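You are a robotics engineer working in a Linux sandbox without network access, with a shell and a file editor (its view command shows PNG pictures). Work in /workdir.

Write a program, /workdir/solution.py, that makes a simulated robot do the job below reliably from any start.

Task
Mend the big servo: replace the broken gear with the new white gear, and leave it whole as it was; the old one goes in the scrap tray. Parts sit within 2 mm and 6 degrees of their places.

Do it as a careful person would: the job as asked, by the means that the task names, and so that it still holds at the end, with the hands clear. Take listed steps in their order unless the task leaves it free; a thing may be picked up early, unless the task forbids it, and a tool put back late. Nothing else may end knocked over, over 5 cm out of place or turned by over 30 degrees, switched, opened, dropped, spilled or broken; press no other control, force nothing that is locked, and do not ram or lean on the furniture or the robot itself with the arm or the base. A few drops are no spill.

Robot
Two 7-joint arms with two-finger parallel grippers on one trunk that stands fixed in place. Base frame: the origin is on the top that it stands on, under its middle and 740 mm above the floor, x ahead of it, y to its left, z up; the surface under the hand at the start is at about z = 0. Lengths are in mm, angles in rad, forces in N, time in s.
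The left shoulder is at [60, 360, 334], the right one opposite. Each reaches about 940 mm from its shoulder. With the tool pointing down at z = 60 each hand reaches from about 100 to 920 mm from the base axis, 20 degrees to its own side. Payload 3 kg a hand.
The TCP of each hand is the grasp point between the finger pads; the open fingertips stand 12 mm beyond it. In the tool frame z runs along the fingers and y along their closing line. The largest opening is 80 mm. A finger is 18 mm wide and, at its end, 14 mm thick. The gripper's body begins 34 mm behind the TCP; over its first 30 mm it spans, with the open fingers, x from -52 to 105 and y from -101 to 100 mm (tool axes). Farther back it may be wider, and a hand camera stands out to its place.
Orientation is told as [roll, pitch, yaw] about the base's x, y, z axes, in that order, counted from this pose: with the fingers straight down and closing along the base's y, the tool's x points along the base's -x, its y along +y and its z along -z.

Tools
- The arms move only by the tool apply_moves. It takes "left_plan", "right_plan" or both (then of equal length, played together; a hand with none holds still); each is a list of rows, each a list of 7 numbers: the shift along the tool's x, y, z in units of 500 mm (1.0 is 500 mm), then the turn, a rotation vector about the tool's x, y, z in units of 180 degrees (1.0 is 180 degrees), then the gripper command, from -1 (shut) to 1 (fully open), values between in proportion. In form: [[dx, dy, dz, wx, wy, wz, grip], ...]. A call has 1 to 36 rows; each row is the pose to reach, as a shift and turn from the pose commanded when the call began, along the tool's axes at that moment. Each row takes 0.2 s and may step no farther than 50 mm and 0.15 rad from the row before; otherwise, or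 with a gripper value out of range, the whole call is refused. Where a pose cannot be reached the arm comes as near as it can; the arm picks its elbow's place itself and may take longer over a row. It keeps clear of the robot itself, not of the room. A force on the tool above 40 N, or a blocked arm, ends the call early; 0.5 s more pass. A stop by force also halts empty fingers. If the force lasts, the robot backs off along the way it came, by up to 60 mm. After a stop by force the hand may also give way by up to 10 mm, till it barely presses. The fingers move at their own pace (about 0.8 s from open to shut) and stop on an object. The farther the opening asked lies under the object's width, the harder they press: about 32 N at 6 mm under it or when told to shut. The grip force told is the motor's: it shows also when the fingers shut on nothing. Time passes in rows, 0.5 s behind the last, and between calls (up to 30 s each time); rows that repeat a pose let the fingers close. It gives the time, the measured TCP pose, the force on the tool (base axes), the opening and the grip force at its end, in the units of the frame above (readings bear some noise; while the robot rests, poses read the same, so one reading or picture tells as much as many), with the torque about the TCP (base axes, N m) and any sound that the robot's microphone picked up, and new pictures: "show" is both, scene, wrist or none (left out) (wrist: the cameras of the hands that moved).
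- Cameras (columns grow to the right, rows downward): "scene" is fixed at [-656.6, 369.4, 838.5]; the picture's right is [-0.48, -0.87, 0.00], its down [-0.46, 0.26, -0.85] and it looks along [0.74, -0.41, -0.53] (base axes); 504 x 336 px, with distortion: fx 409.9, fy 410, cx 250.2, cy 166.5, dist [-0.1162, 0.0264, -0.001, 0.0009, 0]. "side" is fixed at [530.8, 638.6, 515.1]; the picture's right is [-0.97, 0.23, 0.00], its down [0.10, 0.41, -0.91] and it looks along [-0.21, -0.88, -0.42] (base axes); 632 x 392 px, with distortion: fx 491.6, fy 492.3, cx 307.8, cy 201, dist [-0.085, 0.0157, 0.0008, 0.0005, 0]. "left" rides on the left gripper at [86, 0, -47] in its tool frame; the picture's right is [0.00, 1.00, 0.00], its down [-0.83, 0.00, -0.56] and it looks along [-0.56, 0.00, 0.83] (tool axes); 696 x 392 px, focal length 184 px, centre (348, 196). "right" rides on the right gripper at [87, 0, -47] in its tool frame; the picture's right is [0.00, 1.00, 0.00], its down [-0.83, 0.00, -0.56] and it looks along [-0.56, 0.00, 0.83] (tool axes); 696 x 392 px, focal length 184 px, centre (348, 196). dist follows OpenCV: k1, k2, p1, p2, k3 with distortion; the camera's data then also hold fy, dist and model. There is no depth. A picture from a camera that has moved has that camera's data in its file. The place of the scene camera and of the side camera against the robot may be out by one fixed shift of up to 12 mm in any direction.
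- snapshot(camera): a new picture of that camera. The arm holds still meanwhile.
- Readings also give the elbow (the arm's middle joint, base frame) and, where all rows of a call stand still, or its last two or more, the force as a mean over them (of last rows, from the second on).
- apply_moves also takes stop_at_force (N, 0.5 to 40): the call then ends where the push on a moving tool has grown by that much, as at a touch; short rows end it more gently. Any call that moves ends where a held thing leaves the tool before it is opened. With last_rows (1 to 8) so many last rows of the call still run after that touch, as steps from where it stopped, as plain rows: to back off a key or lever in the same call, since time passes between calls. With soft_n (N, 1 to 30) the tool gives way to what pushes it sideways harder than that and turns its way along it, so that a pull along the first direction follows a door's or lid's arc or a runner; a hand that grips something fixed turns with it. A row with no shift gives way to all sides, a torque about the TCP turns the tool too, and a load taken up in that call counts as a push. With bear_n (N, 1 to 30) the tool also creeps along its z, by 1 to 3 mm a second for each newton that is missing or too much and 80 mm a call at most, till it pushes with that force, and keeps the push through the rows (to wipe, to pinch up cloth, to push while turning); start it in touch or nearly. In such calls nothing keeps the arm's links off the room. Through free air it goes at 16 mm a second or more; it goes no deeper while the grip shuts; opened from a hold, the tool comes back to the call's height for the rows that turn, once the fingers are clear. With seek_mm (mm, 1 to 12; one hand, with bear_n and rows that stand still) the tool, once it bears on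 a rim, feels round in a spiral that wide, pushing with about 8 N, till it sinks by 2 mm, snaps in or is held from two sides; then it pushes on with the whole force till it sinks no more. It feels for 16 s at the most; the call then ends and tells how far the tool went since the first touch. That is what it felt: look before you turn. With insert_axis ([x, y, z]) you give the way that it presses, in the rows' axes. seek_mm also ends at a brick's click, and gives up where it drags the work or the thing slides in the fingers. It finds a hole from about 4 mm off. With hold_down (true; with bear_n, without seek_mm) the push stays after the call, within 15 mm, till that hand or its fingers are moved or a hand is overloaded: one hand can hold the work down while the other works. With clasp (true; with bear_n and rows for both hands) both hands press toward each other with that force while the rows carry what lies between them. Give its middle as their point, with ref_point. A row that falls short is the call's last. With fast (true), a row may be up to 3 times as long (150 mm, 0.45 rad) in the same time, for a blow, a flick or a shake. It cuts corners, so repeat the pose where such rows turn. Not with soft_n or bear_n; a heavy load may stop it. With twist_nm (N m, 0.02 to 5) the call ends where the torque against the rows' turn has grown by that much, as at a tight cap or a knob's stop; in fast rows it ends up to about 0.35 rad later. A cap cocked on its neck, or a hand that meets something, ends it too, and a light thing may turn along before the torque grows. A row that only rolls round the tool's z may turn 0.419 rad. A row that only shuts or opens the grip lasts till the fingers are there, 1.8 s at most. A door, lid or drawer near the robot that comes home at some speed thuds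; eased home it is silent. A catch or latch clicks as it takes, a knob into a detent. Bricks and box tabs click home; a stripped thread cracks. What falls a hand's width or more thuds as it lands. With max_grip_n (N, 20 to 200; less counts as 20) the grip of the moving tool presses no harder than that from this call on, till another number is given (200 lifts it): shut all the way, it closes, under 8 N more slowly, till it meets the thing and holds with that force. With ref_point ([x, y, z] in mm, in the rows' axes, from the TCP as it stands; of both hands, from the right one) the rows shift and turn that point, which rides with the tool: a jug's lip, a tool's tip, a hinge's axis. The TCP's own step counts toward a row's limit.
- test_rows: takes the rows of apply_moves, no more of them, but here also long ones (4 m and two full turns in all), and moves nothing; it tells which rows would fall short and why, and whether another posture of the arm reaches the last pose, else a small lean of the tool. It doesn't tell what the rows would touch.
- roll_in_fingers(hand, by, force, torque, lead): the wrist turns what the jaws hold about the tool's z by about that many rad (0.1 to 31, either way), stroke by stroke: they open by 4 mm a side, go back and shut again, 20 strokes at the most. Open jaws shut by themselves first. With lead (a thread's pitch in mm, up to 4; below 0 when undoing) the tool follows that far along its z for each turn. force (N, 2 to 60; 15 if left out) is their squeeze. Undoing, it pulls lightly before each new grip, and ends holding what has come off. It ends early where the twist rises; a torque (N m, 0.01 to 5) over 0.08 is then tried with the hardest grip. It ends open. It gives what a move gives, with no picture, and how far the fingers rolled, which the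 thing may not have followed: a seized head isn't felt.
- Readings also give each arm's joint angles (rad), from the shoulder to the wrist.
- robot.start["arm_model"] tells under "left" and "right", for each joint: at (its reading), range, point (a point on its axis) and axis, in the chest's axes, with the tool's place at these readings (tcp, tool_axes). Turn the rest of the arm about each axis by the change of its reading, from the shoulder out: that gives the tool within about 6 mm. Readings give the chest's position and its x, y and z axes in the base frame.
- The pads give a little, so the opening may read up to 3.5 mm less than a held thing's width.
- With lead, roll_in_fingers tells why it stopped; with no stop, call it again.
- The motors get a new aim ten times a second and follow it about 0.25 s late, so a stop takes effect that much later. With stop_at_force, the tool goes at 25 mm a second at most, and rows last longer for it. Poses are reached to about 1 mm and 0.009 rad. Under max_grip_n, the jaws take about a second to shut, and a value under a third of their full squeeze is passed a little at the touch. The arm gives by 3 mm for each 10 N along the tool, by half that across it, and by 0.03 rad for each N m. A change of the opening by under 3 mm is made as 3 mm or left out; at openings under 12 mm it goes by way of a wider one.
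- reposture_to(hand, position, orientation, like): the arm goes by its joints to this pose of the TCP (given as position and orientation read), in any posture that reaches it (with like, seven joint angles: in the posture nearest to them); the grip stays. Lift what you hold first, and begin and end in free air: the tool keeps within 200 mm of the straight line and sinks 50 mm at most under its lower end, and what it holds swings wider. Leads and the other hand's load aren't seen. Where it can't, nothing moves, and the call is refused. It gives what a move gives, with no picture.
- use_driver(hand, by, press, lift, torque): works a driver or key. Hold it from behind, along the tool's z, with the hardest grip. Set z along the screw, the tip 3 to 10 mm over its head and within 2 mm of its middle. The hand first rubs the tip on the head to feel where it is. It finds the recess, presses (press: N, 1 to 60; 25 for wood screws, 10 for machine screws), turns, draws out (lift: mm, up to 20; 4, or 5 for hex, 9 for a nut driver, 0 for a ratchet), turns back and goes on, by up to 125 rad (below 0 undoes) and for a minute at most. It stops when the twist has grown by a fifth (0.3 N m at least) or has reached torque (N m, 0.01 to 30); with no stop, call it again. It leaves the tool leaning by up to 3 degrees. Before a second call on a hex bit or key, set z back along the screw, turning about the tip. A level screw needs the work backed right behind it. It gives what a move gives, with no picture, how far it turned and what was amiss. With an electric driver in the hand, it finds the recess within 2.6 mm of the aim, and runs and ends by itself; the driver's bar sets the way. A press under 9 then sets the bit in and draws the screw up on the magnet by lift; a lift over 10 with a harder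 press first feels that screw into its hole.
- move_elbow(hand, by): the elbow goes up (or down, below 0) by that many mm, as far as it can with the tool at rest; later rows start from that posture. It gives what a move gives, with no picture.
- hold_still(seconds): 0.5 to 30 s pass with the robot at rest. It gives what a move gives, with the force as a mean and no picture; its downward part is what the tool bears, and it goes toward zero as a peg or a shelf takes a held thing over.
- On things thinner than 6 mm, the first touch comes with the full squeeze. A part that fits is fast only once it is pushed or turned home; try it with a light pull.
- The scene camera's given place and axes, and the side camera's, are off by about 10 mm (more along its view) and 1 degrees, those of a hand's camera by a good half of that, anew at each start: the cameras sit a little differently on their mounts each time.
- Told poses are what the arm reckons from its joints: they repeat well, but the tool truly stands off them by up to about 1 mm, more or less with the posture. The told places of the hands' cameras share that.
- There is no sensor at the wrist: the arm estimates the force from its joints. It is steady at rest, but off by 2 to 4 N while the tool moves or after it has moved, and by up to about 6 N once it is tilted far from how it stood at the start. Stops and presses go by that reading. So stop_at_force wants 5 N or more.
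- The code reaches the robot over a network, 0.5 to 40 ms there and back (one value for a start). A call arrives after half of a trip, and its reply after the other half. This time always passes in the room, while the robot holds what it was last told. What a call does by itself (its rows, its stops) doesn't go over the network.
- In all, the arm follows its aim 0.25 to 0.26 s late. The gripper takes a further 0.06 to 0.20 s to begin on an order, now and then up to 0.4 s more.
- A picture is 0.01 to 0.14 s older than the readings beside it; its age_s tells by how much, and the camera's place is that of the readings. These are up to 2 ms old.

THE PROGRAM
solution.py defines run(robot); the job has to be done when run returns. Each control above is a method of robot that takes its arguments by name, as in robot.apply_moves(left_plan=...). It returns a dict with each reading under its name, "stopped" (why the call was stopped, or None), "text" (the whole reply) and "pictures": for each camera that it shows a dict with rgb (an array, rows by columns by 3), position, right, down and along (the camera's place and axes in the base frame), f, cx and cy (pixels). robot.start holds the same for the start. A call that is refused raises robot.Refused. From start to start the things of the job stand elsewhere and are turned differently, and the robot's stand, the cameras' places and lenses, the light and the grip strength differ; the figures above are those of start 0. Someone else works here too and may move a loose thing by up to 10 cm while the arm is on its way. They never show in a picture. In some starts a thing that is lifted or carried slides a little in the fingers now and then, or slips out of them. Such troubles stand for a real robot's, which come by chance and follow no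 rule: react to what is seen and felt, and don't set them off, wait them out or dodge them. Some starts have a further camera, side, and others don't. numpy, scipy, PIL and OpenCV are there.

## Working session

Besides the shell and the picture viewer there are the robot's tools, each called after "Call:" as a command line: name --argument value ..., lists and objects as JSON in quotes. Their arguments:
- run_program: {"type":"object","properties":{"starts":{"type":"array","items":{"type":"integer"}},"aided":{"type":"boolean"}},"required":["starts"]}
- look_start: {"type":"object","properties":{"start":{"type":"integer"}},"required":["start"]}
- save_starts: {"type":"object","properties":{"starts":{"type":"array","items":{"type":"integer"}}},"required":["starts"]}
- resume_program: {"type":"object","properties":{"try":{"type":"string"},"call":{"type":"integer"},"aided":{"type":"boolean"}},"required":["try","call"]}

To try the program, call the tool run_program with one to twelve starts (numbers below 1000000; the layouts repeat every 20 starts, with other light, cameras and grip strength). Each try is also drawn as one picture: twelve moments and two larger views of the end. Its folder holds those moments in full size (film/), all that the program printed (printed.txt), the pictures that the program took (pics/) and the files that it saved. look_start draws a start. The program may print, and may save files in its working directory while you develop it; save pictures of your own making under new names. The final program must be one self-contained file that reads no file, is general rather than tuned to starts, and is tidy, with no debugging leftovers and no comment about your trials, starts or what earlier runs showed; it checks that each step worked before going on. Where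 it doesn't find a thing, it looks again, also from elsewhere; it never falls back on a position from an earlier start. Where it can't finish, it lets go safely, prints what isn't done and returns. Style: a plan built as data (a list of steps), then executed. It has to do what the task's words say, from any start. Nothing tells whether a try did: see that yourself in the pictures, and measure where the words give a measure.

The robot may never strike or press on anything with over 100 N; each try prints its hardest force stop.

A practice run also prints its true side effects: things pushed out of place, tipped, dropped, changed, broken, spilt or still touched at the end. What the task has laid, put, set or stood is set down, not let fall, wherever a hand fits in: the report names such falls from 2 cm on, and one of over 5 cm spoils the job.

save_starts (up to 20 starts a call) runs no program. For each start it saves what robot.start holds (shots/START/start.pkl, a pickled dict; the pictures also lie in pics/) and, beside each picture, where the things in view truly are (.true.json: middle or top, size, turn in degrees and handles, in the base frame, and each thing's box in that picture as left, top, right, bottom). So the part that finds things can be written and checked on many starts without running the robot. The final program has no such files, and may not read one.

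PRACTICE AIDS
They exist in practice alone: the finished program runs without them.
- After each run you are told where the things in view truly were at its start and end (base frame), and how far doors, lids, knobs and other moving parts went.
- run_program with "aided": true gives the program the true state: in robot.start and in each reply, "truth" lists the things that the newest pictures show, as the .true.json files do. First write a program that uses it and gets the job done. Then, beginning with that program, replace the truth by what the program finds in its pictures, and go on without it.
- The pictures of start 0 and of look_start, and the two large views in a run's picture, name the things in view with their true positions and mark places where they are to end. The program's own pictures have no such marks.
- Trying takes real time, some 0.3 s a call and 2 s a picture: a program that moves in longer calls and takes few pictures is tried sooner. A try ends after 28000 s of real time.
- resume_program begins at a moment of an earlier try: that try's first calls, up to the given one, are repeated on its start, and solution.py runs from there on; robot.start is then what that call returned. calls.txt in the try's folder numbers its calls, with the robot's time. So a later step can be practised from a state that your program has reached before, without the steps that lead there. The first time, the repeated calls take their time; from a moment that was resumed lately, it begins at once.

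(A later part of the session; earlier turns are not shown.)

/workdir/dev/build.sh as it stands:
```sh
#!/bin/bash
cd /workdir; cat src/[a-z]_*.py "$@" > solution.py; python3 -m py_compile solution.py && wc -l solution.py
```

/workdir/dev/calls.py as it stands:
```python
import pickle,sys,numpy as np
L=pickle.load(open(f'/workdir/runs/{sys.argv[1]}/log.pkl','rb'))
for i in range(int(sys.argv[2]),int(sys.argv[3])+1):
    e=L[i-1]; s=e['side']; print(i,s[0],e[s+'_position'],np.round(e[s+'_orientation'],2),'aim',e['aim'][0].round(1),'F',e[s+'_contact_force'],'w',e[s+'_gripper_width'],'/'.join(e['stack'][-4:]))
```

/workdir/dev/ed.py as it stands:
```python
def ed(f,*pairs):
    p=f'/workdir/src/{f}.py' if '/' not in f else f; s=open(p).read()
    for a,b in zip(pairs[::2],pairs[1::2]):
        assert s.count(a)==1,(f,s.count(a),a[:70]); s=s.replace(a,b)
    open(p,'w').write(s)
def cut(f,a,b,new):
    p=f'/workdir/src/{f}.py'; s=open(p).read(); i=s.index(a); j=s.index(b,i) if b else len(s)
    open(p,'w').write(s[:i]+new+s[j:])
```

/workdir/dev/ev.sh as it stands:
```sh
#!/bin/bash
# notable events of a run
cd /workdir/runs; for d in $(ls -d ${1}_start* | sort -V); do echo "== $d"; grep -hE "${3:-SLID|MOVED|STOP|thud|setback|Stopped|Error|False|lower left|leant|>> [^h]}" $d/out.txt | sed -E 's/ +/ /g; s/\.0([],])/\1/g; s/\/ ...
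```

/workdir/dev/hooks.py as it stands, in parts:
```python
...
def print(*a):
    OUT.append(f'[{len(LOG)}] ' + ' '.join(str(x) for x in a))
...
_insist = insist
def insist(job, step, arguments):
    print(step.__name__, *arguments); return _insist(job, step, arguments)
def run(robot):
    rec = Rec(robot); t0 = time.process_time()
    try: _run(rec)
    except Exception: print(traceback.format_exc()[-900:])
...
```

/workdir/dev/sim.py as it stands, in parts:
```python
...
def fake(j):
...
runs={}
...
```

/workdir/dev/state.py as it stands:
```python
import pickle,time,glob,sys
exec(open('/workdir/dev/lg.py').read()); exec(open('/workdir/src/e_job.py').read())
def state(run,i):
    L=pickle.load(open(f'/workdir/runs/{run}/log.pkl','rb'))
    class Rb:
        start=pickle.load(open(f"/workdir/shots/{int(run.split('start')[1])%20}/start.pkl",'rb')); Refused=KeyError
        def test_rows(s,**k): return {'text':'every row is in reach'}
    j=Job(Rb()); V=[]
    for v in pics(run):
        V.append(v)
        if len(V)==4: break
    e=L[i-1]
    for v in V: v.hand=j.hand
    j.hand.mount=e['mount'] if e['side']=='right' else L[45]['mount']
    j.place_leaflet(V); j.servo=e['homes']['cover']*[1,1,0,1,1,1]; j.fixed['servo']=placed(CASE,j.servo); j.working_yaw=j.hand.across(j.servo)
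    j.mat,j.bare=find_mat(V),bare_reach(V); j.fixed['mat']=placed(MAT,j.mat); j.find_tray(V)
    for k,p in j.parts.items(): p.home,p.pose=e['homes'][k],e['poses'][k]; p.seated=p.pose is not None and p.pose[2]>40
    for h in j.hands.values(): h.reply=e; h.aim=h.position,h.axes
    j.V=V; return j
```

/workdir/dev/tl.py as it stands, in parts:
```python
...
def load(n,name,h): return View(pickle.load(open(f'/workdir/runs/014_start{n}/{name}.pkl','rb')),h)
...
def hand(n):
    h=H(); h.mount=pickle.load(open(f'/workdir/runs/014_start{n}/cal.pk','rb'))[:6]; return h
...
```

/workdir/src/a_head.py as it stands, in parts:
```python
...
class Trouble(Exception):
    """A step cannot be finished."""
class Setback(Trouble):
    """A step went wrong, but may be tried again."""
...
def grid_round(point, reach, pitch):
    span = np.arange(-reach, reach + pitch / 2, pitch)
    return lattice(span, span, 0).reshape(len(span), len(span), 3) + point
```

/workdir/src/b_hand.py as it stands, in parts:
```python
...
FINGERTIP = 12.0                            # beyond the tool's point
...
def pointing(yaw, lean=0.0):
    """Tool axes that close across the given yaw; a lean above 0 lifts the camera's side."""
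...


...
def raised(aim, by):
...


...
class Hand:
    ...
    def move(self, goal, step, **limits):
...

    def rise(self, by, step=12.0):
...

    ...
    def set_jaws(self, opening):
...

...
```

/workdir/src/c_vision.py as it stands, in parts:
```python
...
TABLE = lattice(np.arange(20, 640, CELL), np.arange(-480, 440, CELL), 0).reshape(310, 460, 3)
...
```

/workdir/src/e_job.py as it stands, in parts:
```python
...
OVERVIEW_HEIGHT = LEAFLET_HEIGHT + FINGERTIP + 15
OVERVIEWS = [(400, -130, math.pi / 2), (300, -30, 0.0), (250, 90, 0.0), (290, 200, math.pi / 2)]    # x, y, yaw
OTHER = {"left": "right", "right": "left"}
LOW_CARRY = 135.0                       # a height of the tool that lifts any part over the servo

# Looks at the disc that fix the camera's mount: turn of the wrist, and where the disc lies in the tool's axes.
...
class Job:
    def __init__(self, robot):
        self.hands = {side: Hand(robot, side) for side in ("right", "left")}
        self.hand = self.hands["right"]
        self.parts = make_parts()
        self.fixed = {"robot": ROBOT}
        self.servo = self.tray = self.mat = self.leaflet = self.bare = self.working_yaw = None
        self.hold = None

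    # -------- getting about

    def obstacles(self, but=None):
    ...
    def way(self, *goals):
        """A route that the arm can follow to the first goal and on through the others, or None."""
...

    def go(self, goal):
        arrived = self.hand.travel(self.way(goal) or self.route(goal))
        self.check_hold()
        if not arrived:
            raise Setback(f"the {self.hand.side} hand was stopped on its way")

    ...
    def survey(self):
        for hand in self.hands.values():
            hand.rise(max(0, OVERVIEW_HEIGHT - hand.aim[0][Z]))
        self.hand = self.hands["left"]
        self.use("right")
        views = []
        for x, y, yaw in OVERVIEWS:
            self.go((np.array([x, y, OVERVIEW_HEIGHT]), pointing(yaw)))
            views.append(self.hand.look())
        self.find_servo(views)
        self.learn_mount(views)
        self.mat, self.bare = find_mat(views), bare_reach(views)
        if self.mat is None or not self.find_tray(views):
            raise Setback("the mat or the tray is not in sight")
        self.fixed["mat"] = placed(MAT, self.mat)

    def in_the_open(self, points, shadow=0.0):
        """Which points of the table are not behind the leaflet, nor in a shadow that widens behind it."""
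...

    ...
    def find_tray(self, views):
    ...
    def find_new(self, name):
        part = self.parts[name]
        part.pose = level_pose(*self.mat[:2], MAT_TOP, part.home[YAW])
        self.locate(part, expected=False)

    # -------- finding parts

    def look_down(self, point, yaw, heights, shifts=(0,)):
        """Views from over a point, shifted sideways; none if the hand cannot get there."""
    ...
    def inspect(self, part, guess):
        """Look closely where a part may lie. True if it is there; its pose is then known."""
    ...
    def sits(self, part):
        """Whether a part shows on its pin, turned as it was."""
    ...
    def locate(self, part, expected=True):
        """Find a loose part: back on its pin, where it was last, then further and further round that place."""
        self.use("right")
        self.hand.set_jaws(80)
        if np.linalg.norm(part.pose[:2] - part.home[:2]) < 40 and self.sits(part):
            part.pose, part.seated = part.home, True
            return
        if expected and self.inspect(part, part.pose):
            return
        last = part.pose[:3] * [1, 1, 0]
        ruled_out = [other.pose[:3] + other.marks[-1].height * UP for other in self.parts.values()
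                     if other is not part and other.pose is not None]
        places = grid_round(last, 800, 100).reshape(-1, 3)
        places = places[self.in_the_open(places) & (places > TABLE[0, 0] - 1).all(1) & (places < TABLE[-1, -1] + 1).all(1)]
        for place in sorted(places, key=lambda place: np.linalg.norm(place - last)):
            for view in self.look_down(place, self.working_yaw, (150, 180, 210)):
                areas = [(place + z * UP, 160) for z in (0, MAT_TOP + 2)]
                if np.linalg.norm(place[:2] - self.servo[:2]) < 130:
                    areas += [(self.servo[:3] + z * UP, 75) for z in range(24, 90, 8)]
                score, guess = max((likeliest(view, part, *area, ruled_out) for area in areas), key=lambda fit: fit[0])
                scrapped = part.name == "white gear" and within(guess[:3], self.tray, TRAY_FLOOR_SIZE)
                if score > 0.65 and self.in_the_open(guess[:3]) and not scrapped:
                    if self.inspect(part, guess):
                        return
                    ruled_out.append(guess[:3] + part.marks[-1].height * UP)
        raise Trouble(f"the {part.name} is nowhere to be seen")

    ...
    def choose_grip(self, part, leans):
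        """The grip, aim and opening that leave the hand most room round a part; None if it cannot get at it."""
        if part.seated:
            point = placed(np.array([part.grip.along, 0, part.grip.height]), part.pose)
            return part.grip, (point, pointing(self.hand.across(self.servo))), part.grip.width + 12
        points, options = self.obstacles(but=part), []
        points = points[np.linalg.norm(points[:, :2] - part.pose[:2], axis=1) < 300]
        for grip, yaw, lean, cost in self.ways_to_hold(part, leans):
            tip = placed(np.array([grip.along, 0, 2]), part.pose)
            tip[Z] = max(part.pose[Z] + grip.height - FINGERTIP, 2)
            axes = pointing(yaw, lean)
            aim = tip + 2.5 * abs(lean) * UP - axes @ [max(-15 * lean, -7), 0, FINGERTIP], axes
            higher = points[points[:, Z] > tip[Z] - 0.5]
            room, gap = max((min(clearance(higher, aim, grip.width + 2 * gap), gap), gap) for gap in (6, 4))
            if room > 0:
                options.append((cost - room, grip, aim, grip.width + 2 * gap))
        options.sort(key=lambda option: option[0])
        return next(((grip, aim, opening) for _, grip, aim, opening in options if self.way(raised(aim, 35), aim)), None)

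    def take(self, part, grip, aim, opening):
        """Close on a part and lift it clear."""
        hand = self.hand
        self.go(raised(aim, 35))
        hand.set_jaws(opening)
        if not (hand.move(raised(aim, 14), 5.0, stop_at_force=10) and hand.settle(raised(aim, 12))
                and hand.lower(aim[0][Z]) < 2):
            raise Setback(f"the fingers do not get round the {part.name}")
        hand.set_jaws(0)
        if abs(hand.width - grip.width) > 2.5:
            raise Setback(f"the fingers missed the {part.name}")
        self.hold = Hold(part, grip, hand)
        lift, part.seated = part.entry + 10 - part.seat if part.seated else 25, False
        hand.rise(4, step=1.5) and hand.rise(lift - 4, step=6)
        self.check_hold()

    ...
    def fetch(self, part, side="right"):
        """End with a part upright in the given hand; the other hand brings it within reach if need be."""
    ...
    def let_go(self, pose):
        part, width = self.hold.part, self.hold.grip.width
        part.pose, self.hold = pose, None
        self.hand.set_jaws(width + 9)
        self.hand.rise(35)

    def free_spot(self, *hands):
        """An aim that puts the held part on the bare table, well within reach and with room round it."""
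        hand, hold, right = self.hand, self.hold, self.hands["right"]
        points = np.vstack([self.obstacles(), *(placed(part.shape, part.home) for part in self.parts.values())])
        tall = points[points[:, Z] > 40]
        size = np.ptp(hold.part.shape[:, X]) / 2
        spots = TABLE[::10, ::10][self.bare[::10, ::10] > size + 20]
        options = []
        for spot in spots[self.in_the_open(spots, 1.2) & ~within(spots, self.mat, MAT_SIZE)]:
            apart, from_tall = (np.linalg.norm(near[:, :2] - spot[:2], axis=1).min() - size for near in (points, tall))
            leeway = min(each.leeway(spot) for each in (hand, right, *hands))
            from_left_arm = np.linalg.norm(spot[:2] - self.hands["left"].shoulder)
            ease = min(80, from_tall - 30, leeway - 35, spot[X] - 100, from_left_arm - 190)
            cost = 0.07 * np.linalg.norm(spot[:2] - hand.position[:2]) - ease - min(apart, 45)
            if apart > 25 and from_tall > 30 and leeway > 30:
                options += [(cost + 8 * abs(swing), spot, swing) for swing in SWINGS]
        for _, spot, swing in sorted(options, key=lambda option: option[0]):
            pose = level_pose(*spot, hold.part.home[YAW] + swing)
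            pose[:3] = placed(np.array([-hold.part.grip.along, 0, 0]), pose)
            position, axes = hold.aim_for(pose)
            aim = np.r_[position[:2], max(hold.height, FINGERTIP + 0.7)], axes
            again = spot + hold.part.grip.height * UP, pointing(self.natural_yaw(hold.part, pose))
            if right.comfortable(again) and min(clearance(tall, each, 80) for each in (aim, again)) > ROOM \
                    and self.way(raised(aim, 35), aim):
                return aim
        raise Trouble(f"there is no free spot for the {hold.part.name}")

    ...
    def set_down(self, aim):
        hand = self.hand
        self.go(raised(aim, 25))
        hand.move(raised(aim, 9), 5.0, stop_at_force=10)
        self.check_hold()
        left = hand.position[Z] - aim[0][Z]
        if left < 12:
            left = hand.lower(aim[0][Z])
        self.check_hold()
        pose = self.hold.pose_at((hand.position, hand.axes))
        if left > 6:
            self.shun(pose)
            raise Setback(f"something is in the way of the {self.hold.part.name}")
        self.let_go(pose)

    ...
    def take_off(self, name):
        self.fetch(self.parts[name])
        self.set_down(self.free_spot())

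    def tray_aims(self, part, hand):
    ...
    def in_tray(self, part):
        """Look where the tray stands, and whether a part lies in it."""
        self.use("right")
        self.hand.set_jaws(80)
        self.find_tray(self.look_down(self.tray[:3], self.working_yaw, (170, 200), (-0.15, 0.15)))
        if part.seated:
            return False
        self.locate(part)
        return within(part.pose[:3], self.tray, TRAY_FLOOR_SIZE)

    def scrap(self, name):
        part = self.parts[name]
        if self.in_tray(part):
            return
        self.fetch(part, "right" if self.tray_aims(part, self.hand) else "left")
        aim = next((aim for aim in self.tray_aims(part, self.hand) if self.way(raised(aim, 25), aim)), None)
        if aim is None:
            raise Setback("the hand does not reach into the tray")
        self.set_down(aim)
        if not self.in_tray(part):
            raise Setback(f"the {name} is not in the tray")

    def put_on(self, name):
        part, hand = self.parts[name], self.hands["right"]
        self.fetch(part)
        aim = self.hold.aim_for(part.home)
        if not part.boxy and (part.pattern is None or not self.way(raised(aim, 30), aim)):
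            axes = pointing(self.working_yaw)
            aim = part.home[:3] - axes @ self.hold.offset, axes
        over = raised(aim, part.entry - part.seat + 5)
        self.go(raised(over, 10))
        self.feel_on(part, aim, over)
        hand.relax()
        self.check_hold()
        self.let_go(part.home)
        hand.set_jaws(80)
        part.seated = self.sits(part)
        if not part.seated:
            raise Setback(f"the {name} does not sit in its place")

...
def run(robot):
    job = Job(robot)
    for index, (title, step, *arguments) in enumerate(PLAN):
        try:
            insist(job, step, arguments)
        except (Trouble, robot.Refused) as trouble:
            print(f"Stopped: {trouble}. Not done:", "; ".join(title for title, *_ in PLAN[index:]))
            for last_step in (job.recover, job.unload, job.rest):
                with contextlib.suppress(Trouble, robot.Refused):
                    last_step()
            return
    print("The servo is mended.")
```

```bash
cd /workdir; python3 - <<'EOF'
exec(open('dev/ed.py').read())
ed('e_job','axes @ [max(-15 * lean, -7), 0, FINGERTIP]','axes @ [max(-15 * lean, -4.5), 0, FINGERTIP]')
EOF
python3 dev/calls.py 032_start121 586 591; python3 dev/calls.py 032_start121 430 435;  python3 dev/calls.py 032_start125 240 243; dev/build.sh dev/hooks.py
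```

```text
586 r [380.6, -260.8, 15.9] [-0.01 -0.    0.57] aim [ 380.1 -260.6   18.2] F [1.7, -1.9, 0.3] w 45.1 lower/rise/move/play
587 r [380.8, -260.9, 13.7] [-0.01 -0.    0.57] aim [ 380.1 -260.6   16.1] F [1.5, -0.9, 1.3] w 45.1 lower/rise/move/play
588 r [380.8, -260.9, 13.7] [-0.01 -0.    0.58] aim [ 380.1 -260.6   14.5] F [1.6, -1.0, 0.6] w 32.9 fetch/take/set_jaws/play
589 r [380.4, -261.0, 17.7] [-0.01 -0.    0.58] aim [ 380.1 -260.6   14.5] F [0.1, -1.8, -0.2] w 32.9 take/rise/move/play
590 r [380.1, -261.2, 38.9] [-0.01 -0.    0.58] aim [ 380.1 -260.6   18.5] F [1.8, -3.1, -0.6] w 33.8 take/rise/move/play
591 r [380.1, -261.2, 38.9] [-0.01 -0.    0.57] aim [ 380.1 -260.6   39.5] F [1.7, -2.4, -0.5] w 0.0 put_on/go/travel/play
430 r [139.0, 120.6, 27.9] [ 0.   -0.26  2.07] aim [139.6 121.   27.4] F [1.2, -4.0, 1.2] w 43.7 lower/rise/move/play
431 r [139.0, 120.6, 28.0] [ 0.   -0.26  2.07] aim [139.6 121.   26.8] F [1.3, -4.0, 1.2] w 31.5 fetch/take/set_jaws/play
432 r [139.1, 120.4, 31.7] [ 0.   -0.26  2.07] aim [139.6 121.   26.8] F [1.7, -2.8, -0.7] w 31.5 take/rise/move/play
433 r [138.6, 120.7, 52.5] [ 0.   -0.26  2.07] aim [139.6 121.   30.8] F [0.5, -3.9, -1.5] w 31.5 take/rise/move/play
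434 r [118.7, 160.8, 52.0] [ 0.   -0.25  1.57] aim [139.6 121.   51.8] F [0.1, -2.3, 0.6] w 31.7 set_down/go/travel/play
435 r [119.2, 160.3, 36.0] [ 0.   -0.25  1.57] aim [120.  160.9  51.3] F [0.2, -3.1, -0.2] w 31.5 fetch/set_down/move/play
240 r [280.0, 321.0, 16.0] [-0.   -0.    2.57] aim [280.  321.1  15.9] F [-1.2, -0.8, 3.1] w 10.3 fetch/take/set_jaws/play
241 r [280.2, 320.8, 20.1] [-0.   -0.    2.57] aim [280.  321.1  15.9] F [-1.8, -1.3, 2.8] w 10.3 take/rise/move/play
242 r [280.4, 321.0, 40.8] [-0.   -0.    2.57] aim [280.  321.1  19.9] F [-1.1, -2.8, -0.2] w 10.3 take/rise/move/play
243 r [284.3, 184.6, 49.5] [-0.    0.    2.18] aim [280.  321.1  40.9] F [-0.2, -1.6, 1.5] w 0.0 put_on/go/travel/play
1401 solution.py
```

Call:
run_program --starts '[128,130,131,132,133,135,137,139,141,143,144,145]' --aided true

```text
start 128: the program ran to its end; ended at 590 s after 614 calls; force stops 0; side effects: none; picture: runs/033_start128/film.png
truly, at the start (base frame, mm): white gear middle [217.0, 238.0, 15.0], turned -92.0 degrees; gear cover middle [253.0, 50.0, 63.0], turned -90.0 degrees; servo disc middle [253.0, 33.0, 84.0], turned -90.0 degrees; scrap tray top [268.0, -113.0, 4.0], turned -163.0 degrees; servo leaflet middle [556.0, -49.0, 133.0], turned -87.0 degrees; number three rib middle [454.0, 476.0, 18.0], turned 180.0 degrees; number six rib middle [487.0, 483.0, 18.0], turned -180.0 degrees; number one rib middle [388.0, 471.0, 18.0], turned 180.0 degrees; number eight rib middle [421.0, 487.0, 18.0], turned -180.0 degrees; number five rib middle [355.0, 480.0, 18.0], turned -180.0 degrees; number nine rib middle [322.0, 489.0, 18.0], turned -180.0 degrees; number two rib middle [289.0, 474.0, 18.0], turned -180.0 degrees
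truly, at the end (base frame, mm): white gear middle [253.0, 33.0, 58.0], turned -98.0 degrees; gear cover middle [253.0, 50.0, 63.0], turned -90.0 degrees; servo disc middle [253.0, 33.0, 84.0], turned -90.0 degrees; broken gear middle [268.0, -113.0, 9.0], turned -70.0 degrees; scrap tray top [268.0, -113.0, 4.0], turned -163.0 degrees
calls 490 cpu 11 setbacks 1 | [490] The servo is mended.

start 130: the program ran to its end; ended at 552 s after 554 calls; force stops 0; side effects: none; picture: runs/033_start130/film.png
truly, at the start (base frame, mm): white gear middle [183.0, 217.0, 11.0], turned -105.0 degrees; gear cover middle [203.0, 50.0, 63.0], turned -90.0 degrees; servo disc middle [203.0, 33.0, 84.0], turned -90.0 degrees; scrap tray top [310.0, -43.0, 4.0], turned -68.0 degrees; servo leaflet middle [507.0, -69.0, 133.0], turned -96.0 degrees; number six rib middle [437.0, 483.0, 18.0], turned -180.0 degrees; number three rib middle [404.0, 476.0, 18.0], turned 180.0 degrees; number eight rib middle [371.0, 487.0, 18.0], turned -180.0 degrees; number one rib middle [338.0, 471.0, 18.0], turned 180.0 degrees; number five rib middle [305.0, 480.0, 18.0], turned -180.0 degrees; number nine rib middle [272.0, 489.0, 18.0], turned -180.0 degrees; number two rib middle [239.0, 474.0, 18.0], turned -180.0 degrees; scrap tray middle [310.0, -43.0, 10.0], turned -68.0 degrees
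truly, at the end (base frame, mm): white gear middle [203.0, 33.0, 58.0], turned -105.0 degrees; gear cover middle [203.0, 50.0, 63.0], turned -90.0 degrees; servo disc middle [203.0, 33.0, 84.0], turned -90.0 degrees; broken gear middle [318.0, -41.0, 9.0], turned -158.0 degrees; scrap tray top [310.0, -43.0, 4.0], turned -68.0 degrees
calls 447 cpu 8 setbacks 1 | [447] The servo is mended.

start 131: the program ran to its end; ended at 498 s after 521 calls; force stops 0; side effects: none; picture: runs/033_start131/film.png
truly, at the start (base frame, mm): white gear middle [254.0, 210.0, 11.0], turned -113.0 degrees; gear cover middle [253.0, 50.0, 63.0], turned -90.0 degrees; servo disc middle [253.0, 33.0, 84.0], turned -90.0 degrees; scrap tray top [317.0, -134.0, 4.0], turned -78.0 degrees; servo leaflet middle [519.0, -68.0, 133.0], turned -101.0 degrees; number three rib middle [454.0, 476.0, 18.0], turned 180.0 degrees; number six rib middle [487.0, 483.0, 18.0], turned -180.0 degrees; number one rib middle [388.0, 471.0, 18.0], turned 180.0 degrees; number eight rib middle [421.0, 487.0, 18.0], turned -180.0 degrees; number five rib middle [355.0, 480.0, 18.0], turned -180.0 degrees; number nine rib middle [322.0, 489.0, 18.0], turned -180.0 degrees; number two rib middle [289.0, 474.0, 18.0], turned -180.0 degrees
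truly, at the end (base frame, mm): white gear middle [253.0, 33.0, 58.0], turned -106.0 degrees; gear cover middle [253.0, 50.0, 63.0], turned -90.0 degrees; servo disc middle [253.0, 33.0, 84.0], turned -90.0 degrees; broken gear middle [317.0, -135.0, 9.0], turned -168.0 degrees; scrap tray top [317.0, -134.0, 4.0], turned -78.0 degrees
calls 419 cpu 8 setbacks 0 | [419] The servo is mended.

start 132: the program ran to its end; ended at 622 s after 626 calls; force stops 0; side effects: none; picture: runs/033_start132/film.png
truly, at the start (base frame, mm): white gear middle [304.0, 239.0, 15.0], turned -84.0 degrees; gear cover middle [253.0, 50.0, 63.0], turned -90.0 degrees; servo disc middle [253.0, 33.0, 84.0], turned -90.0 degrees; scrap tray top [337.0, -43.0, 4.0], turned -151.0 degrees; servo leaflet middle [537.0, 100.0, 133.0], turned -95.0 degrees; number six rib middle [487.0, 483.0, 18.0], turned -180.0 degrees; number three rib middle [454.0, 476.0, 18.0], turned 180.0 degrees; scrap tray middle [337.0, -43.0, 10.0], turned -151.0 degrees; number eight rib middle [421.0, 487.0, 18.0], turned -180.0 degrees; number one rib middle [388.0, 471.0, 18.0], turned 180.0 degrees; number five rib middle [355.0, 480.0, 18.0], turned -180.0 degrees; number nine rib middle [322.0, 489.0, 18.0], turned -180.0 degrees; number two rib middle [289.0, 474.0, 18.0], turned -180.0 degrees
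truly, at the end (base frame, mm): white gear middle [253.0, 33.0, 58.0], turned -68.0 degrees; gear cover middle [253.0, 50.0, 63.0], turned -90.0 degrees; servo disc middle [253.0, 33.0, 84.0], turned -90.0 degrees; broken gear middle [333.0, -37.0, 9.0], turned -46.0 degrees; scrap tray top [337.0, -43.0, 4.0], turned -151.0 degrees
calls 503 cpu 10 setbacks 1 | [503] The servo is mended.

start 133: the program ran to its end; ended at 657 s after 651 calls; force stops 0; side effects: none; picture: runs/033_start133/film.png
truly, at the start (base frame, mm): white gear middle [233.0, 222.0, 15.0], turned -77.0 degrees; gear cover middle [253.0, 50.0, 63.0], turned -90.0 degrees; servo disc middle [253.0, 33.0, 84.0], turned -90.0 degrees; scrap tray top [188.0, -119.0, 4.0], turned -80.0 degrees; servo leaflet middle [534.0, 105.0, 133.0], turned -105.0 degrees; number six rib middle [487.0, 483.0, 18.0], turned -180.0 degrees; number three rib middle [454.0, 476.0, 18.0], turned 180.0 degrees; number eight rib middle [421.0, 487.0, 18.0], turned -180.0 degrees; number one rib middle [388.0, 471.0, 18.0], turned 180.0 degrees; number five rib middle [355.0, 480.0, 18.0], turned -180.0 degrees; number nine rib middle [322.0, 489.0, 18.0], turned -180.0 degrees
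truly, at the end (base frame, mm): white gear middle [253.0, 33.0, 58.0], turned -78.0 degrees; gear cover middle [253.0, 50.0, 63.0], turned -90.0 degrees; servo disc middle [253.0, 33.0, 84.0], turned -90.0 degrees; broken gear middle [189.0, -119.0, 9.0], turned -169.0 degrees; scrap tray top [188.0, -119.0, 4.0], turned -80.0 degrees
calls 521 cpu 10 setbacks 1 | [521] The servo is mended.

start 135: the program ran to its end; ended at 727 s after 744 calls; force stops 0; side effects: none; picture: runs/033_start135/film.png
truly, at the start (base frame, mm): white gear middle [243.0, 225.0, 15.0], turned -57.0 degrees; gear cover middle [253.0, 50.0, 63.0], turned -90.0 degrees; servo disc middle [253.0, 33.0, 84.0], turned -90.0 degrees; scrap tray top [241.0, -187.0, 4.0], turned -91.0 degrees; servo leaflet middle [517.0, -39.0, 133.0], turned -101.0 degrees; scrap tray middle [241.0, -187.0, 10.0], turned -91.0 degrees; number six rib middle [487.0, 483.0, 18.0], turned -180.0 degrees; number three rib middle [454.0, 476.0, 18.0], turned -180.0 degrees
truly, at the end (base frame, mm): white gear middle [253.0, 33.0, 58.0], turned -58.0 degrees; gear cover middle [253.0, 50.0, 63.0], turned -90.0 degrees; servo disc middle [253.0, 33.0, 84.0], turned -89.0 degrees; broken gear middle [239.0, -188.0, 9.0], turned -2.0 degrees; scrap tray top [241.0, -187.0, 4.0], turned -91.0 degrees
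calls 597 cpu 12 setbacks 3 | [597] The servo is mended.

start 137: the program ran to its end; ended at 600 s after 588 calls; force stops 0; side effects: none; picture: runs/033_start137/film.png
truly, at the start (base frame, mm): white gear middle [280.0, 169.0, 11.0], turned -78.0 degrees; gear cover middle [203.0, 0.0, 63.0], turned -90.0 degrees; servo disc middle [203.0, -17.0, 84.0], turned -90.0 degrees; scrap tray top [192.0, -244.0, 4.0], turned -52.0 degrees; servo leaflet middle [471.0, -92.0, 133.0], turned -99.0 degrees
truly, at the end (base frame, mm): white gear middle [203.0, -17.0, 58.0], turned -63.0 degrees; gear cover middle [203.0, 0.0, 63.0], turned -90.0 degrees; servo disc middle [203.0, -17.0, 84.0], turned -90.0 degrees; broken gear middle [184.0, -249.0, 9.0], turned -141.0 degrees; scrap tray top [192.0, -244.0, 4.0], turned -52.0 degrees
calls 474 cpu 9 setbacks 0 | [474] The servo is mended.

start 139: the program ran to its end; ended at 525 s after 533 calls; force stops 0; side effects: none; picture: runs/033_start139/film.png
truly, at the start (base frame, mm): white gear middle [259.0, 215.0, 11.0], turned -116.0 degrees; gear cover middle [253.0, 50.0, 63.0], turned -90.0 degrees; servo disc middle [253.0, 33.0, 84.0], turned -90.0 degrees; scrap tray top [293.0, -140.0, 4.0], turned -88.0 degrees; number six rib middle [487.0, 483.0, 18.0], turned -180.0 degrees; servo leaflet middle [526.0, -80.0, 133.0], turned -77.0 degrees; number three rib middle [454.0, 476.0, 18.0], turned 180.0 degrees; number nine rib middle [322.0, 489.0, 18.0], turned -180.0 degrees; number two rib middle [289.0, 474.0, 18.0], turned -180.0 degrees
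truly, at the end (base frame, mm): white gear middle [253.0, 33.0, 58.0], turned -116.0 degrees; gear cover middle [253.0, 50.0, 63.0], turned -90.0 degrees; servo disc middle [253.0, 33.0, 84.0], turned -90.0 degrees; broken gear middle [293.0, -141.0, 9.0], turned 1.0 degrees; scrap tray top [293.0, -140.0, 4.0], turned -88.0 degrees
calls 431 cpu 8 setbacks 0 | [431] The servo is mended.

start 141: the program ran to its end; ended at 514 s after 527 calls; force stops 0; side effects: none; picture: runs/033_start141/film.png
truly, at the start (base frame, mm): white gear middle [263.0, 184.0, 11.0], turned -80.0 degrees; gear cover middle [253.0, 50.0, 63.0], turned -90.0 degrees; servo disc middle [253.0, 33.0, 84.0], turned -90.0 degrees; scrap tray top [256.0, -77.0, 4.0], turned 177.0 degrees; servo leaflet middle [539.0, 26.0, 133.0], turned -98.0 degrees; scrap tray middle [256.0, -77.0, 10.0], turned 177.0 degrees; number six rib middle [487.0, 483.0, 18.0], turned -180.0 degrees; number three rib middle [454.0, 476.0, 18.0], turned 180.0 degrees; number eight rib middle [421.0, 487.0, 18.0], turned -180.0 degrees
truly, at the end (base frame, mm): white gear middle [253.0, 33.0, 58.0], turned -27.0 degrees; gear cover middle [253.0, 50.0, 63.0], turned -90.0 degrees; servo disc middle [253.0, 33.0, 84.0], turned -90.0 degrees; scrap tray top [256.0, -77.0, 4.0], turned 177.0 degrees
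calls 425 cpu 9 setbacks 0 | [425] The servo is mended.

start 143: the program ran to its end; ended at 524 s after 533 calls; force stops 0; side effects: none; picture: runs/033_start143/film.png
truly, at the start (base frame, mm): white gear middle [258.0, 193.0, 11.0], turned -97.0 degrees; gear cover middle [253.0, 50.0, 63.0], turned -90.0 degrees; servo disc middle [253.0, 33.0, 84.0], turned -90.0 degrees; scrap tray top [229.0, -176.0, 4.0], turned -102.0 degrees; servo leaflet middle [535.0, 104.0, 133.0], turned -81.0 degrees; scrap tray middle [229.0, -176.0, 10.0], turned -102.0 degrees; number three rib middle [454.0, 476.0, 18.0], turned 180.0 degrees; number six rib middle [487.0, 483.0, 18.0], turned -180.0 degrees; number one rib middle [388.0, 471.0, 18.0], turned 180.0 degrees; number eight rib middle [421.0, 487.0, 18.0], turned -180.0 degrees; number five rib middle [355.0, 480.0, 18.0], turned -180.0 degrees; number nine rib middle [322.0, 489.0, 18.0], turned -180.0 degrees; number two rib middle [289.0, 474.0, 18.0], turned -180.0 degrees
truly, at the end (base frame, mm): white gear middle [253.0, 33.0, 58.0], turned -37.0 degrees; gear cover middle [253.0, 50.0, 63.0], turned -90.0 degrees; servo disc middle [253.0, 33.0, 84.0], turned -90.0 degrees; broken gear middle [229.0, -176.0, 9.0], turned 168.0 degrees; scrap tray top [229.0, -176.0, 4.0], turned -102.0 degrees
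calls 431 cpu 9 setbacks 0 | [431] The servo is mended.

start 144: the program ran to its end; ended at 546 s after 553 calls; force stops 0; side effects: none; picture: runs/033_start144/film.png
truly, at the start (base frame, mm): white gear middle [265.0, 225.0, 11.0], turned -60.0 degrees; gear cover middle [253.0, 50.0, 63.0], turned -90.0 degrees; servo disc middle [253.0, 33.0, 84.0], turned -90.0 degrees; scrap tray top [314.0, -121.0, 4.0], turned -91.0 degrees; servo leaflet middle [544.0, 106.0, 133.0], turned -105.0 degrees; number six rib middle [487.0, 483.0, 18.0], turned -180.0 degrees; number three rib middle [454.0, 476.0, 18.0], turned -180.0 degrees; scrap tray middle [314.0, -121.0, 10.0], turned -91.0 degrees; number eight rib middle [421.0, 487.0, 18.0], turned -180.0 degrees
truly, at the end (base frame, mm): white gear middle [253.0, 33.0, 58.0], turned -1.0 degrees; gear cover middle [253.0, 50.0, 63.0], turned -90.0 degrees; servo disc middle [253.0, 33.0, 84.0], turned -90.0 degrees; broken gear middle [313.0, -121.0, 9.0], turned 179.0 degrees; scrap tray top [314.0, -121.0, 4.0], turned -91.0 degrees; servo leaflet middle [544.0, 106.0, 133.0], turned -105.0 degrees
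calls 453 cpu 9 setbacks 0 | [453] The servo is mended.

start 145: the program ran to its end; ended at 537 s after 540 calls; force stops 0; side effects: none; picture: runs/033_start145/film.png
truly, at the start (base frame, mm): white gear middle [228.0, 162.0, 11.0], turned -97.0 degrees; gear cover middle [253.0, 0.0, 63.0], turned -90.0 degrees; servo disc middle [253.0, -17.0, 84.0], turned -90.0 degrees; scrap tray top [173.0, -208.0, 4.0], turned -80.0 degrees; servo leaflet middle [531.0, -56.0, 133.0], turned -104.0 degrees
truly, at the end (base frame, mm): white gear middle [253.0, -17.0, 58.0], turned -97.0 degrees; gear cover middle [253.0, 0.0, 63.0], turned -90.0 degrees; servo disc middle [253.0, -17.0, 84.0], turned -90.0 degrees; broken gear middle [181.0, -207.0, 9.0], turned -171.0 degrees; scrap tray top [173.0, -208.0, 4.0], turned -80.0 degrees; number six rib middle [487.0, 433.0, 18.0], turned -180.0 degrees
calls 434 cpu 8 setbacks 0 | [434] The servo is mended.
```

```bash
cd /workdir; cp -r src old/src_033; dev/ev.sh 033 10 'SLID|MOVED|STOP|thud|setback|Stopped|Error|inspect.*False|sits.*False|lower left [3-9]|leant|>> [^h]|forced'; grep -h "broken gear" runs/033_start141/out.txt | tail -2
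```

```text
== 033_start128
[264] MOVED brass gear [360, 100, 5] -> [323, 29, 5] tilt 0 tcp [359.8, 99.6, 52] put_on/fetch/take
[278] setback: the fingers missed the brass gear
[285] inspect brass gear False guess (359.5 99.6 0.5 | 0 0 -178.0) true (323 29 0 | 0 -15)
== 033_start130
[291] STOP stopped in row 4 (right hand): the held thing left the tool [359.9, 160.2, 49.1] put_on/fetch/take
[291] SLID output gear [ 0.2 0.3 12.3 0.3] -> [-0.2 0.6 37.1 0. ] tilt 0 tcp [359.9, 160.2, 49.1] w 0.0 put_on/fetch/take
[291] setback: the output gear slipped from the fingers
== 033_start131
== 033_start132
[218] SLID white gear [1.3 0.1 6.3 8. ] -> [ 0.2 -0. 5.6 5.7] tilt 17 tcp [420.8, -300, 13.6] w 24.2 put_on/fetch/set_down/lower
[219] SLID white gear [ 0.2 -0. 5.6 5.7] -> [ 0.5 -0.1 6. 4. ] tilt 12 tcp [420.5, -300, 13] w 24.2 put_on/fetch/set_down/lower
[245] STOP stopped in row 7 (right hand): the held thing left the tool [370.3, -247.8, 55.4] put_on
[245] SLID white gear [-0.2 -0.5 11.2 0. ] -> [ -0.8 -21.9 50.4 0. ] tilt 0 tcp [370.3, -247.8, 55.4] w 0.0 put_on
[245] setback: the white gear slipped from the fingers
[256] inspect white gear False guess (370.1 -248.0 0.0 | 0 0 47.6) true (387 -262 0 | 0 -111)
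== 033_start133
[460] sits disc False true (253 33 79 | 0 -71)
[460] setback: the disc does not sit in its place
[463] sits disc False true (253 33 79 | 0 -71)
== 033_start135
[208] SLID white gear [ 2.8 -0.7 5.5 7. ] -> [ 1.1 -0.2 5.3 7. ] tilt 21 tcp [397, 240.4, 37.3] w 24.3 put_on/fetch/set_down
[324] STOP stopped in row 4 (right hand): the held thing left the tool [360.1, 99.2, 50.5] put_on/fetch/take
[324] SLID output gear [ 0.4 0.5 14. 0. ] -> [-0.3 0.3 38.5 0. ] tilt 0 tcp [360.1, 99.2, 50.5] w 0.0 put_on/fetch/take
[324] setback: the output gear slipped from the fingers
[352] STOP stopped in row 12 (right hand): the held thing left the tool [293, 62.3, 98.8] put_on
[352] SLID output gear [ 0.9 0.7 13.1 0. ] -> [ 2.1 -18.6 86.8 0. ] tilt 0 tcp [293, 62.3, 98.8] w 0.0 put_on
[352] setback: the output gear slipped from the fingers
[359] inspect output gear False guess (293.4 62.0 0.0 | 0 0 138.6) true (307 75 0 | 0 -30)
[538] sits disc False true (253 33 79 | 0 -96)
[538] setback: the disc does not sit in its place
== 033_start137
[144] MOVED gear cover [280, -119, 15] -> [308, -26, 15] tilt 0 tcp [233, -219.5, 89.8] scrap/in_tray/look_down
[300] SLID output gear [ 0.4 -0.7 13.9 0. ] -> [-1.2 -0.2 13.9 0. ] tilt 0 tcp [202.8, -18.1, 100.9] w 7.8 put_on/feel_on/settle
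[319] inspect cover False guess (263.3 -119.3 0.2 | 0 0 -1.5) true (291 -26 0 | 0 -180)
== 033_start139
== 033_start141
== 033_start143
== 033_start144
[349] SLID gear cover [0.5 0.1 9.9 0. ] -> [ 0.1 -0.3 12.1 0. ] tilt 0 tcp [252.7, 50.1, 124.1] w 31.3 put_on
== 033_start145
[299] SLID output gear [-0.5 -0.8 13.6 0. ] -> [ 1.2 -0. 13.4 0. ] tilt 0 tcp [253, -16.7, 111.4] w 8.0 put_on
[413] scrap broken gear
[421]   inspect broken gear True (256.2 -77.1 4.1 | 0 0 87.3) true (256 -77 4 | 0 -93)
```

```bash
cd /workdir; grep -h -A1 "disc" runs/033_start133/out.txt | cut -c1-150; echo; grep -h -A1 "disc" runs/033_start135/out.txt | cut -c1-150; cat > dev/q17.py <<'EOF'
import pickle,numpy as np
for run,a,b in (('033_start133',425,460),('033_start135',505,538)):
    L=pickle.load(open(f'runs/{run}/log.pkl','rb'))
    for i in range(a,b,2):
        e=L[i]; t=[t for t in e.get('truth') or [] if t['name']=='servo disc' and 'centre' in t]
        print(i+1,e['right_position'],round(np.degrees(e['right_orientation'][2])),t and t[0]['yaw'],e['right_gripper_width'],'/'.join(e['stack'][1:3]))
EOF
python3 dev/q17.py
```

```text
[40] take_off disc
[53]    >> heard: pop
[54]   took disc right w 33.0 [ 0.7  0.  14.2]
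[64]   let go (420.3 -220.2 0.8 | 0 0 89.9)
--
[414] put_on disc
[419]   inspect disc True (420.0 -220.0 0.1 | 0 0 89.8) true (420 -220 0 | 0 -90)
[436]   took disc right w 33.0 [-0.5 -0.  14.4]
[454]    >> heard: snap
--
[460]   sits disc False true (253 33 79 | 0 -71)
[460] setback: the disc does not sit in its place
[463]   sits disc False true (253 33 79 | 0 -71)
[467]   inspect disc True (253.2 32.6 80.1 | 0 0 109.0) true (253 33 79 | 0 -71)
[485]    >> heard: pop
[485]   took disc right w 33.0 [ 0.1  0.  13.3]
[501]    >> heard: snap
--
[507]   sits disc True true (253 33 79 | 0 -90)
[507] scrap broken gear

[39] take_off disc
[52]    >> heard: pop, pop
--
[53]   took disc right w 33.0 [-0.3  0.  13.5]
[62]   let go (300.3 -79.9 0.2 | 0 0 90.1)
--
[496] put_on disc
[500]   inspect disc True (299.8 -79.9 -0.7 | 0 0 90.0) true (301 -80 0 | 0 -90)
[514]   took disc right w 33.0 [ 0.3  0.  14.5]
[532]    >> heard: snap
--
[538]   sits disc False true (253 33 79 | 0 -96)
[538] setback: the disc does not sit in its place
[541]   sits disc False true (253 33 79 | 0 -96)
[545]   inspect disc True (252.0 32.8 79.0 | 0 0 84.5) true (253 33 79 | 0 -96)
[562]    >> heard: pop
[562]   took disc right w 33.0 [ 0.2  0.  14.3]
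[579]    >> heard: snap
--
[585]   sits disc True true (253 33 79 | 0 -89)
[585] scrap broken gear
426 [419.9, -219.7, 26.6] 90 -90.0 44.9 fetch/take
428 [420.1, -220.6, 23.9] 90 -90.0 44.9 fetch/take
430 [419.8, -220.6, 19.8] 90 -90.0 44.9 fetch/take
432 [420.1, -220.3, 15.6] 90 -90.0 44.9 fetch/take
434 [419.8, -220.5, 14.5] 90 -90.0 33.0 fetch/take
436 [419.2, -220.7, 39.1] 90 -90.0 33.0 fetch/take
438 [253.0, 32.5, 115.8] 90 -71.0 32.7 go/travel
440 [253.5, 32.3, 105.3] 90 -71.0 32.7 feel_on/settle
442 [253.0, 31.5, 105.4] 90 -71.0 32.7 feel_on/settle
444 [252.5, 32.5, 103.7] 90 -71.0 32.7 feel_on/lower
446 [252.6, 32.8, 99.2] 90 -71.0 32.7 feel_on/lower
448 [252.4, 32.6, 95.5] 90 -71.0 32.7 feel_on/lower
450 [252.7, 32.7, 94.6] 90 -71.0 32.7 feel_on/press_home
452 [253.0, 32.8, 94.5] 90 -71.0 32.7 feel_on/press_home
454 [253.1, 32.8, 93.6] 90 -71.0 32.7 feel_on/press_home
456 [253.3, 32.8, 93.7] 90 -71.0 41.9 let_go/set_jaws
458 [253.6, 32.9, 128.7] 90 -71.0 79.9 set_jaws/play
460 [253.7, 100.4, 134.2] 90 -71.0 79.9 sits/look_down
506 [299.5, -80.3, 24.0] 90 -90.0 45.1 fetch/take
508 [299.7, -80.0, 19.7] 90 -90.0 45.1 fetch/take
510 [299.6, -80.0, 15.9] 90 -90.0 45.1 fetch/take
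512 [299.6, -79.6, 13.9] 90 -90.0 33.0 fetch/take
514 [299.3, -79.9, 38.7] 90 -90.0 33.0 fetch/take
516 [251.8, 33.4, 105.5] 90 -90.0 33.0 feel_on/settle
518 [251.8, 33.1, 105.5] 90 -90.0 33.0 feel_on/settle
520 [251.7, 33.0, 103.4] 90 -90.0 33.0 feel_on/lower
522 [251.9, 33.4, 99.2] 90 -90.0 33.0 feel_on/lower
524 [251.8, 32.7, 95.3] 90 -90.0 33.0 feel_on/lower
526 [252.1, 33.0, 93.4] 90 -90.0 33.0 feel_on/press_home
528 [252.3, 33.5, 93.3] 90 -90.0 33.0 feel_on/press_home
530 [252.4, 33.5, 93.1] 90 -90.0 33.0 feel_on/press_home
532 [252.4, 33.5, 92.2] 90 -90.0 33.0 feel_on/press_home
534 [252.3, 33.5, 92.3] 90 -96.0 41.9 let_go/set_jaws
536 [252.8, 33.3, 127.7] 90 -96.0 80.0 set_jaws/play
538 [251.8, 100.1, 134.0] 90 -96.0 80.0 sits/look_down
```

```bash
cd /workdir; python3 - <<'EOF'
exec(open('dev/ed.py').read())
ed('e_job',
'''OTHER = {"left": "right", "right": "left"}
LOW_CARRY = 135.0                       # a height of the tool that lifts any part over the servo
''','''OVERVIEW_SHIFTS = [(0, 0), (-30, 35), (25, -25)]     # for looking again from elsewhere
OTHER = {"left": "right", "right": "left"}
HOVER = 35.0        # over a grip; this clears any loose part
LOW_CARRY = 135.0   # a height of the tool that lifts any part over the servo
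''',
'''        self.hold = None

    # -------- getting''','''        self.hold = None
        self.shifts = itertools.cycle(OVERVIEW_SHIFTS)

    # -------- getting''',
'''        views = []
        for x, y, yaw in OVERVIEWS:
            self.go((np.array([x, y, OVERVIEW_HEIGHT]), pointing(yaw)))
''','''        views, shift = [], next(self.shifts)
        for x, y, yaw in OVERVIEWS:
            self.go((np.array([x, y, 0]) + [*shift, OVERVIEW_HEIGHT], pointing(yaw)))
''',
'''        places = grid_round(last, 800, 100).reshape(-1, 3)
        places = places[self.in_the_open(places) & (places > TABLE[0, 0] - 1).all(1) & (places < TABLE[-1, -1] + 1).all(1)]
        for place in sorted(places, key=lambda place: np.linalg.norm(place - last)):
''','''        places = grid_round(last, 800, 100).reshape(-1, 3)
        places = places[(places == places.clip(TABLE[0, 0], TABLE[-1, -1])).all(1) & self.in_the_open(places)]
        for place in sorted(places, key=lambda place: np.linalg.norm(place - last)):
''',
'''raise Trouble(f"the {part.name} is nowhere to be seen")''','''raise Trouble(f"the {part.name} is not to be seen lying flat anywhere")''',
'''        return next(((grip, aim, opening) for _, grip, aim, opening in options if self.way(raised(aim, 35), aim)), None)
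''','''        return next(((grip, aim, opening) for _, grip, aim, opening in options if self.can_sink_to(aim)), None)
''',
'''        self.go(raised(aim, 35))
        hand.set_jaws(opening)''','''        self.go(raised(aim, HOVER))
        hand.set_jaws(opening)''',
'''        lift, part.seated = part.entry + 10 - part.seat if part.seated else 25, False
        hand.rise(4, step=1.5) and hand.rise(lift - 4, step=6)
''','''        lift = part.entry + 10 - part.seat if part.seated else HOVER
        part.seated = False
        if hand.rise(4, step=1.5):
            hand.rise(lift - 4, step=6)
''',
'''        self.hand.rise(35)
''','''        self.hand.rise(HOVER)
''',
'''                    and self.way(raised(aim, 35), aim):
''','''                    and self.can_sink_to(aim):
''',
'''        self.go(raised(aim, 25))
        hand.move(raised(aim, 9)''','''        self.go(raised(aim, HOVER))
        hand.move(raised(aim, 9)''',
'''    def go(self, goal):''','''    def can_sink_to(self, aim):
        return self.way(raised(aim, HOVER), aim) is not None

    def go(self, goal):''',
'''        self.fetch(self.parts[name])
        self.set_down(self.free_spot())
''','''        part = self.parts[name]
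        self.fetch(part)
        self.set_down(self.free_spot())
        self.locate(part)
        if part.seated:
            raise Setback(f"the {name} is still on the servo")
''',
'''        self.find_tray(self.look_down(self.tray[:3], self.working_yaw, (170, 200), (-0.15, 0.15)))
''','''        looks = (self.look_down(self.tray[:3], self.working_yaw + swing, (170, 200), (-0.15, 0.15))
                 for swing in (0, 1.5, -1.5))
        if not any(self.find_tray(views) for views in looks):
            raise Setback("the tray is not in sight")
''',
'''if self.way(raised(aim, 25), aim)), None)''','''if self.can_sink_to(aim)), None)''',
'''not self.way(raised(aim, 30), aim)):''','''not self.can_sink_to(aim)):''',
)
EOF
cat > dev/q17.py <<'EOF'
exec(open('dev/sim.py').read())
for lay in (0,5,10,17):
    j=state(runs[lay],40); fake(j); j.hands['left'].reply=j.hands['left'].reply
    for sh in OVERVIEW_SHIFTS:
        j.go(j.hand.resting); r=[]
        for x,y,yaw in OVERVIEWS:
            g=(np.array([x, y, 0]) + [*sh, OVERVIEW_HEIGHT], pointing(yaw)); r.append(bool(j.way(g))); j.go(g)
        print(lay,sh,r)
EOF
python3 dev/q17.py; awk 'length>120{print FILENAME": "FNR}' src/*.py; python3 -m pyflakes --version; python3 -m pycodestyle --version
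```

```text
0 (0, 0) [True, True, True, True]
0 (-30, 35) [True, True, True, True]
0 (25, -25) [True, True, True, True]
5 (0, 0) [True, True, True, True]
5 (-30, 35) [True, True, True, True]
5 (25, -25) [True, True, True, True]
10 (0, 0) [True, True, True, True]
10 (-30, 35) [True, True, True, True]
10 (25, -25) [True, True, True, True]
17 (0, 0) [True, True, True, True]
17 (-30, 35) [True, True, True, True]
17 (25, -25) [True, True, True, True]
python3.13: No module named pyflakes
python3.13: No module named pycodestyle
```

```bash
cd /workdir; python3 - <<'EOF'
exec(open('dev/ed.py').read())
ed('e_job',
'''        for hand in self.hands.values():
            hand.rise(max(0''','''        for hand in self.hands.values():
            hand.mount = np.zeros(6)
            hand.rise(max(0''',
'''        except (Trouble, robot.Refused) as trouble:
''','''        except Exception as trouble:    # whatever the cause, end with the hands empty and clear
''','''contextlib.suppress(Trouble, robot.Refused):''','''contextlib.suppress(Exception):''')
ed('dev/hooks.py',"    print(step.__name__, *arguments); return _insist(job, step, arguments)","""    print(step.__name__, *arguments)
    try: return _insist(job, step, arguments)
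    except Trouble: raise
    except Exception: print('Error', traceback.format_exc()[-900:]); raise""")
EOF
dev/build.sh dev/hooks.py; cat > dev/e.sh <<'EOF'
#!/bin/bash
/workdir/dev/ev.sh $1 ${2:-8} 'MOVED.*\] -> .*tilt|STOP|setback|Stopped|Error|inspect.*False|sits.*False|lower left [3-9]|leant|>> [^h]|DROP' | grep -v "ball bearing" | sed -E 's/stopped in row [0-9]+ \((.)[a-z]* hand\): the held thing//' | awk '/^==/{h=$2; next} {if(h){print "== " h; h=""} print}'
EOF
chmod +x dev/e.sh
```

```text
1420 solution.py
```

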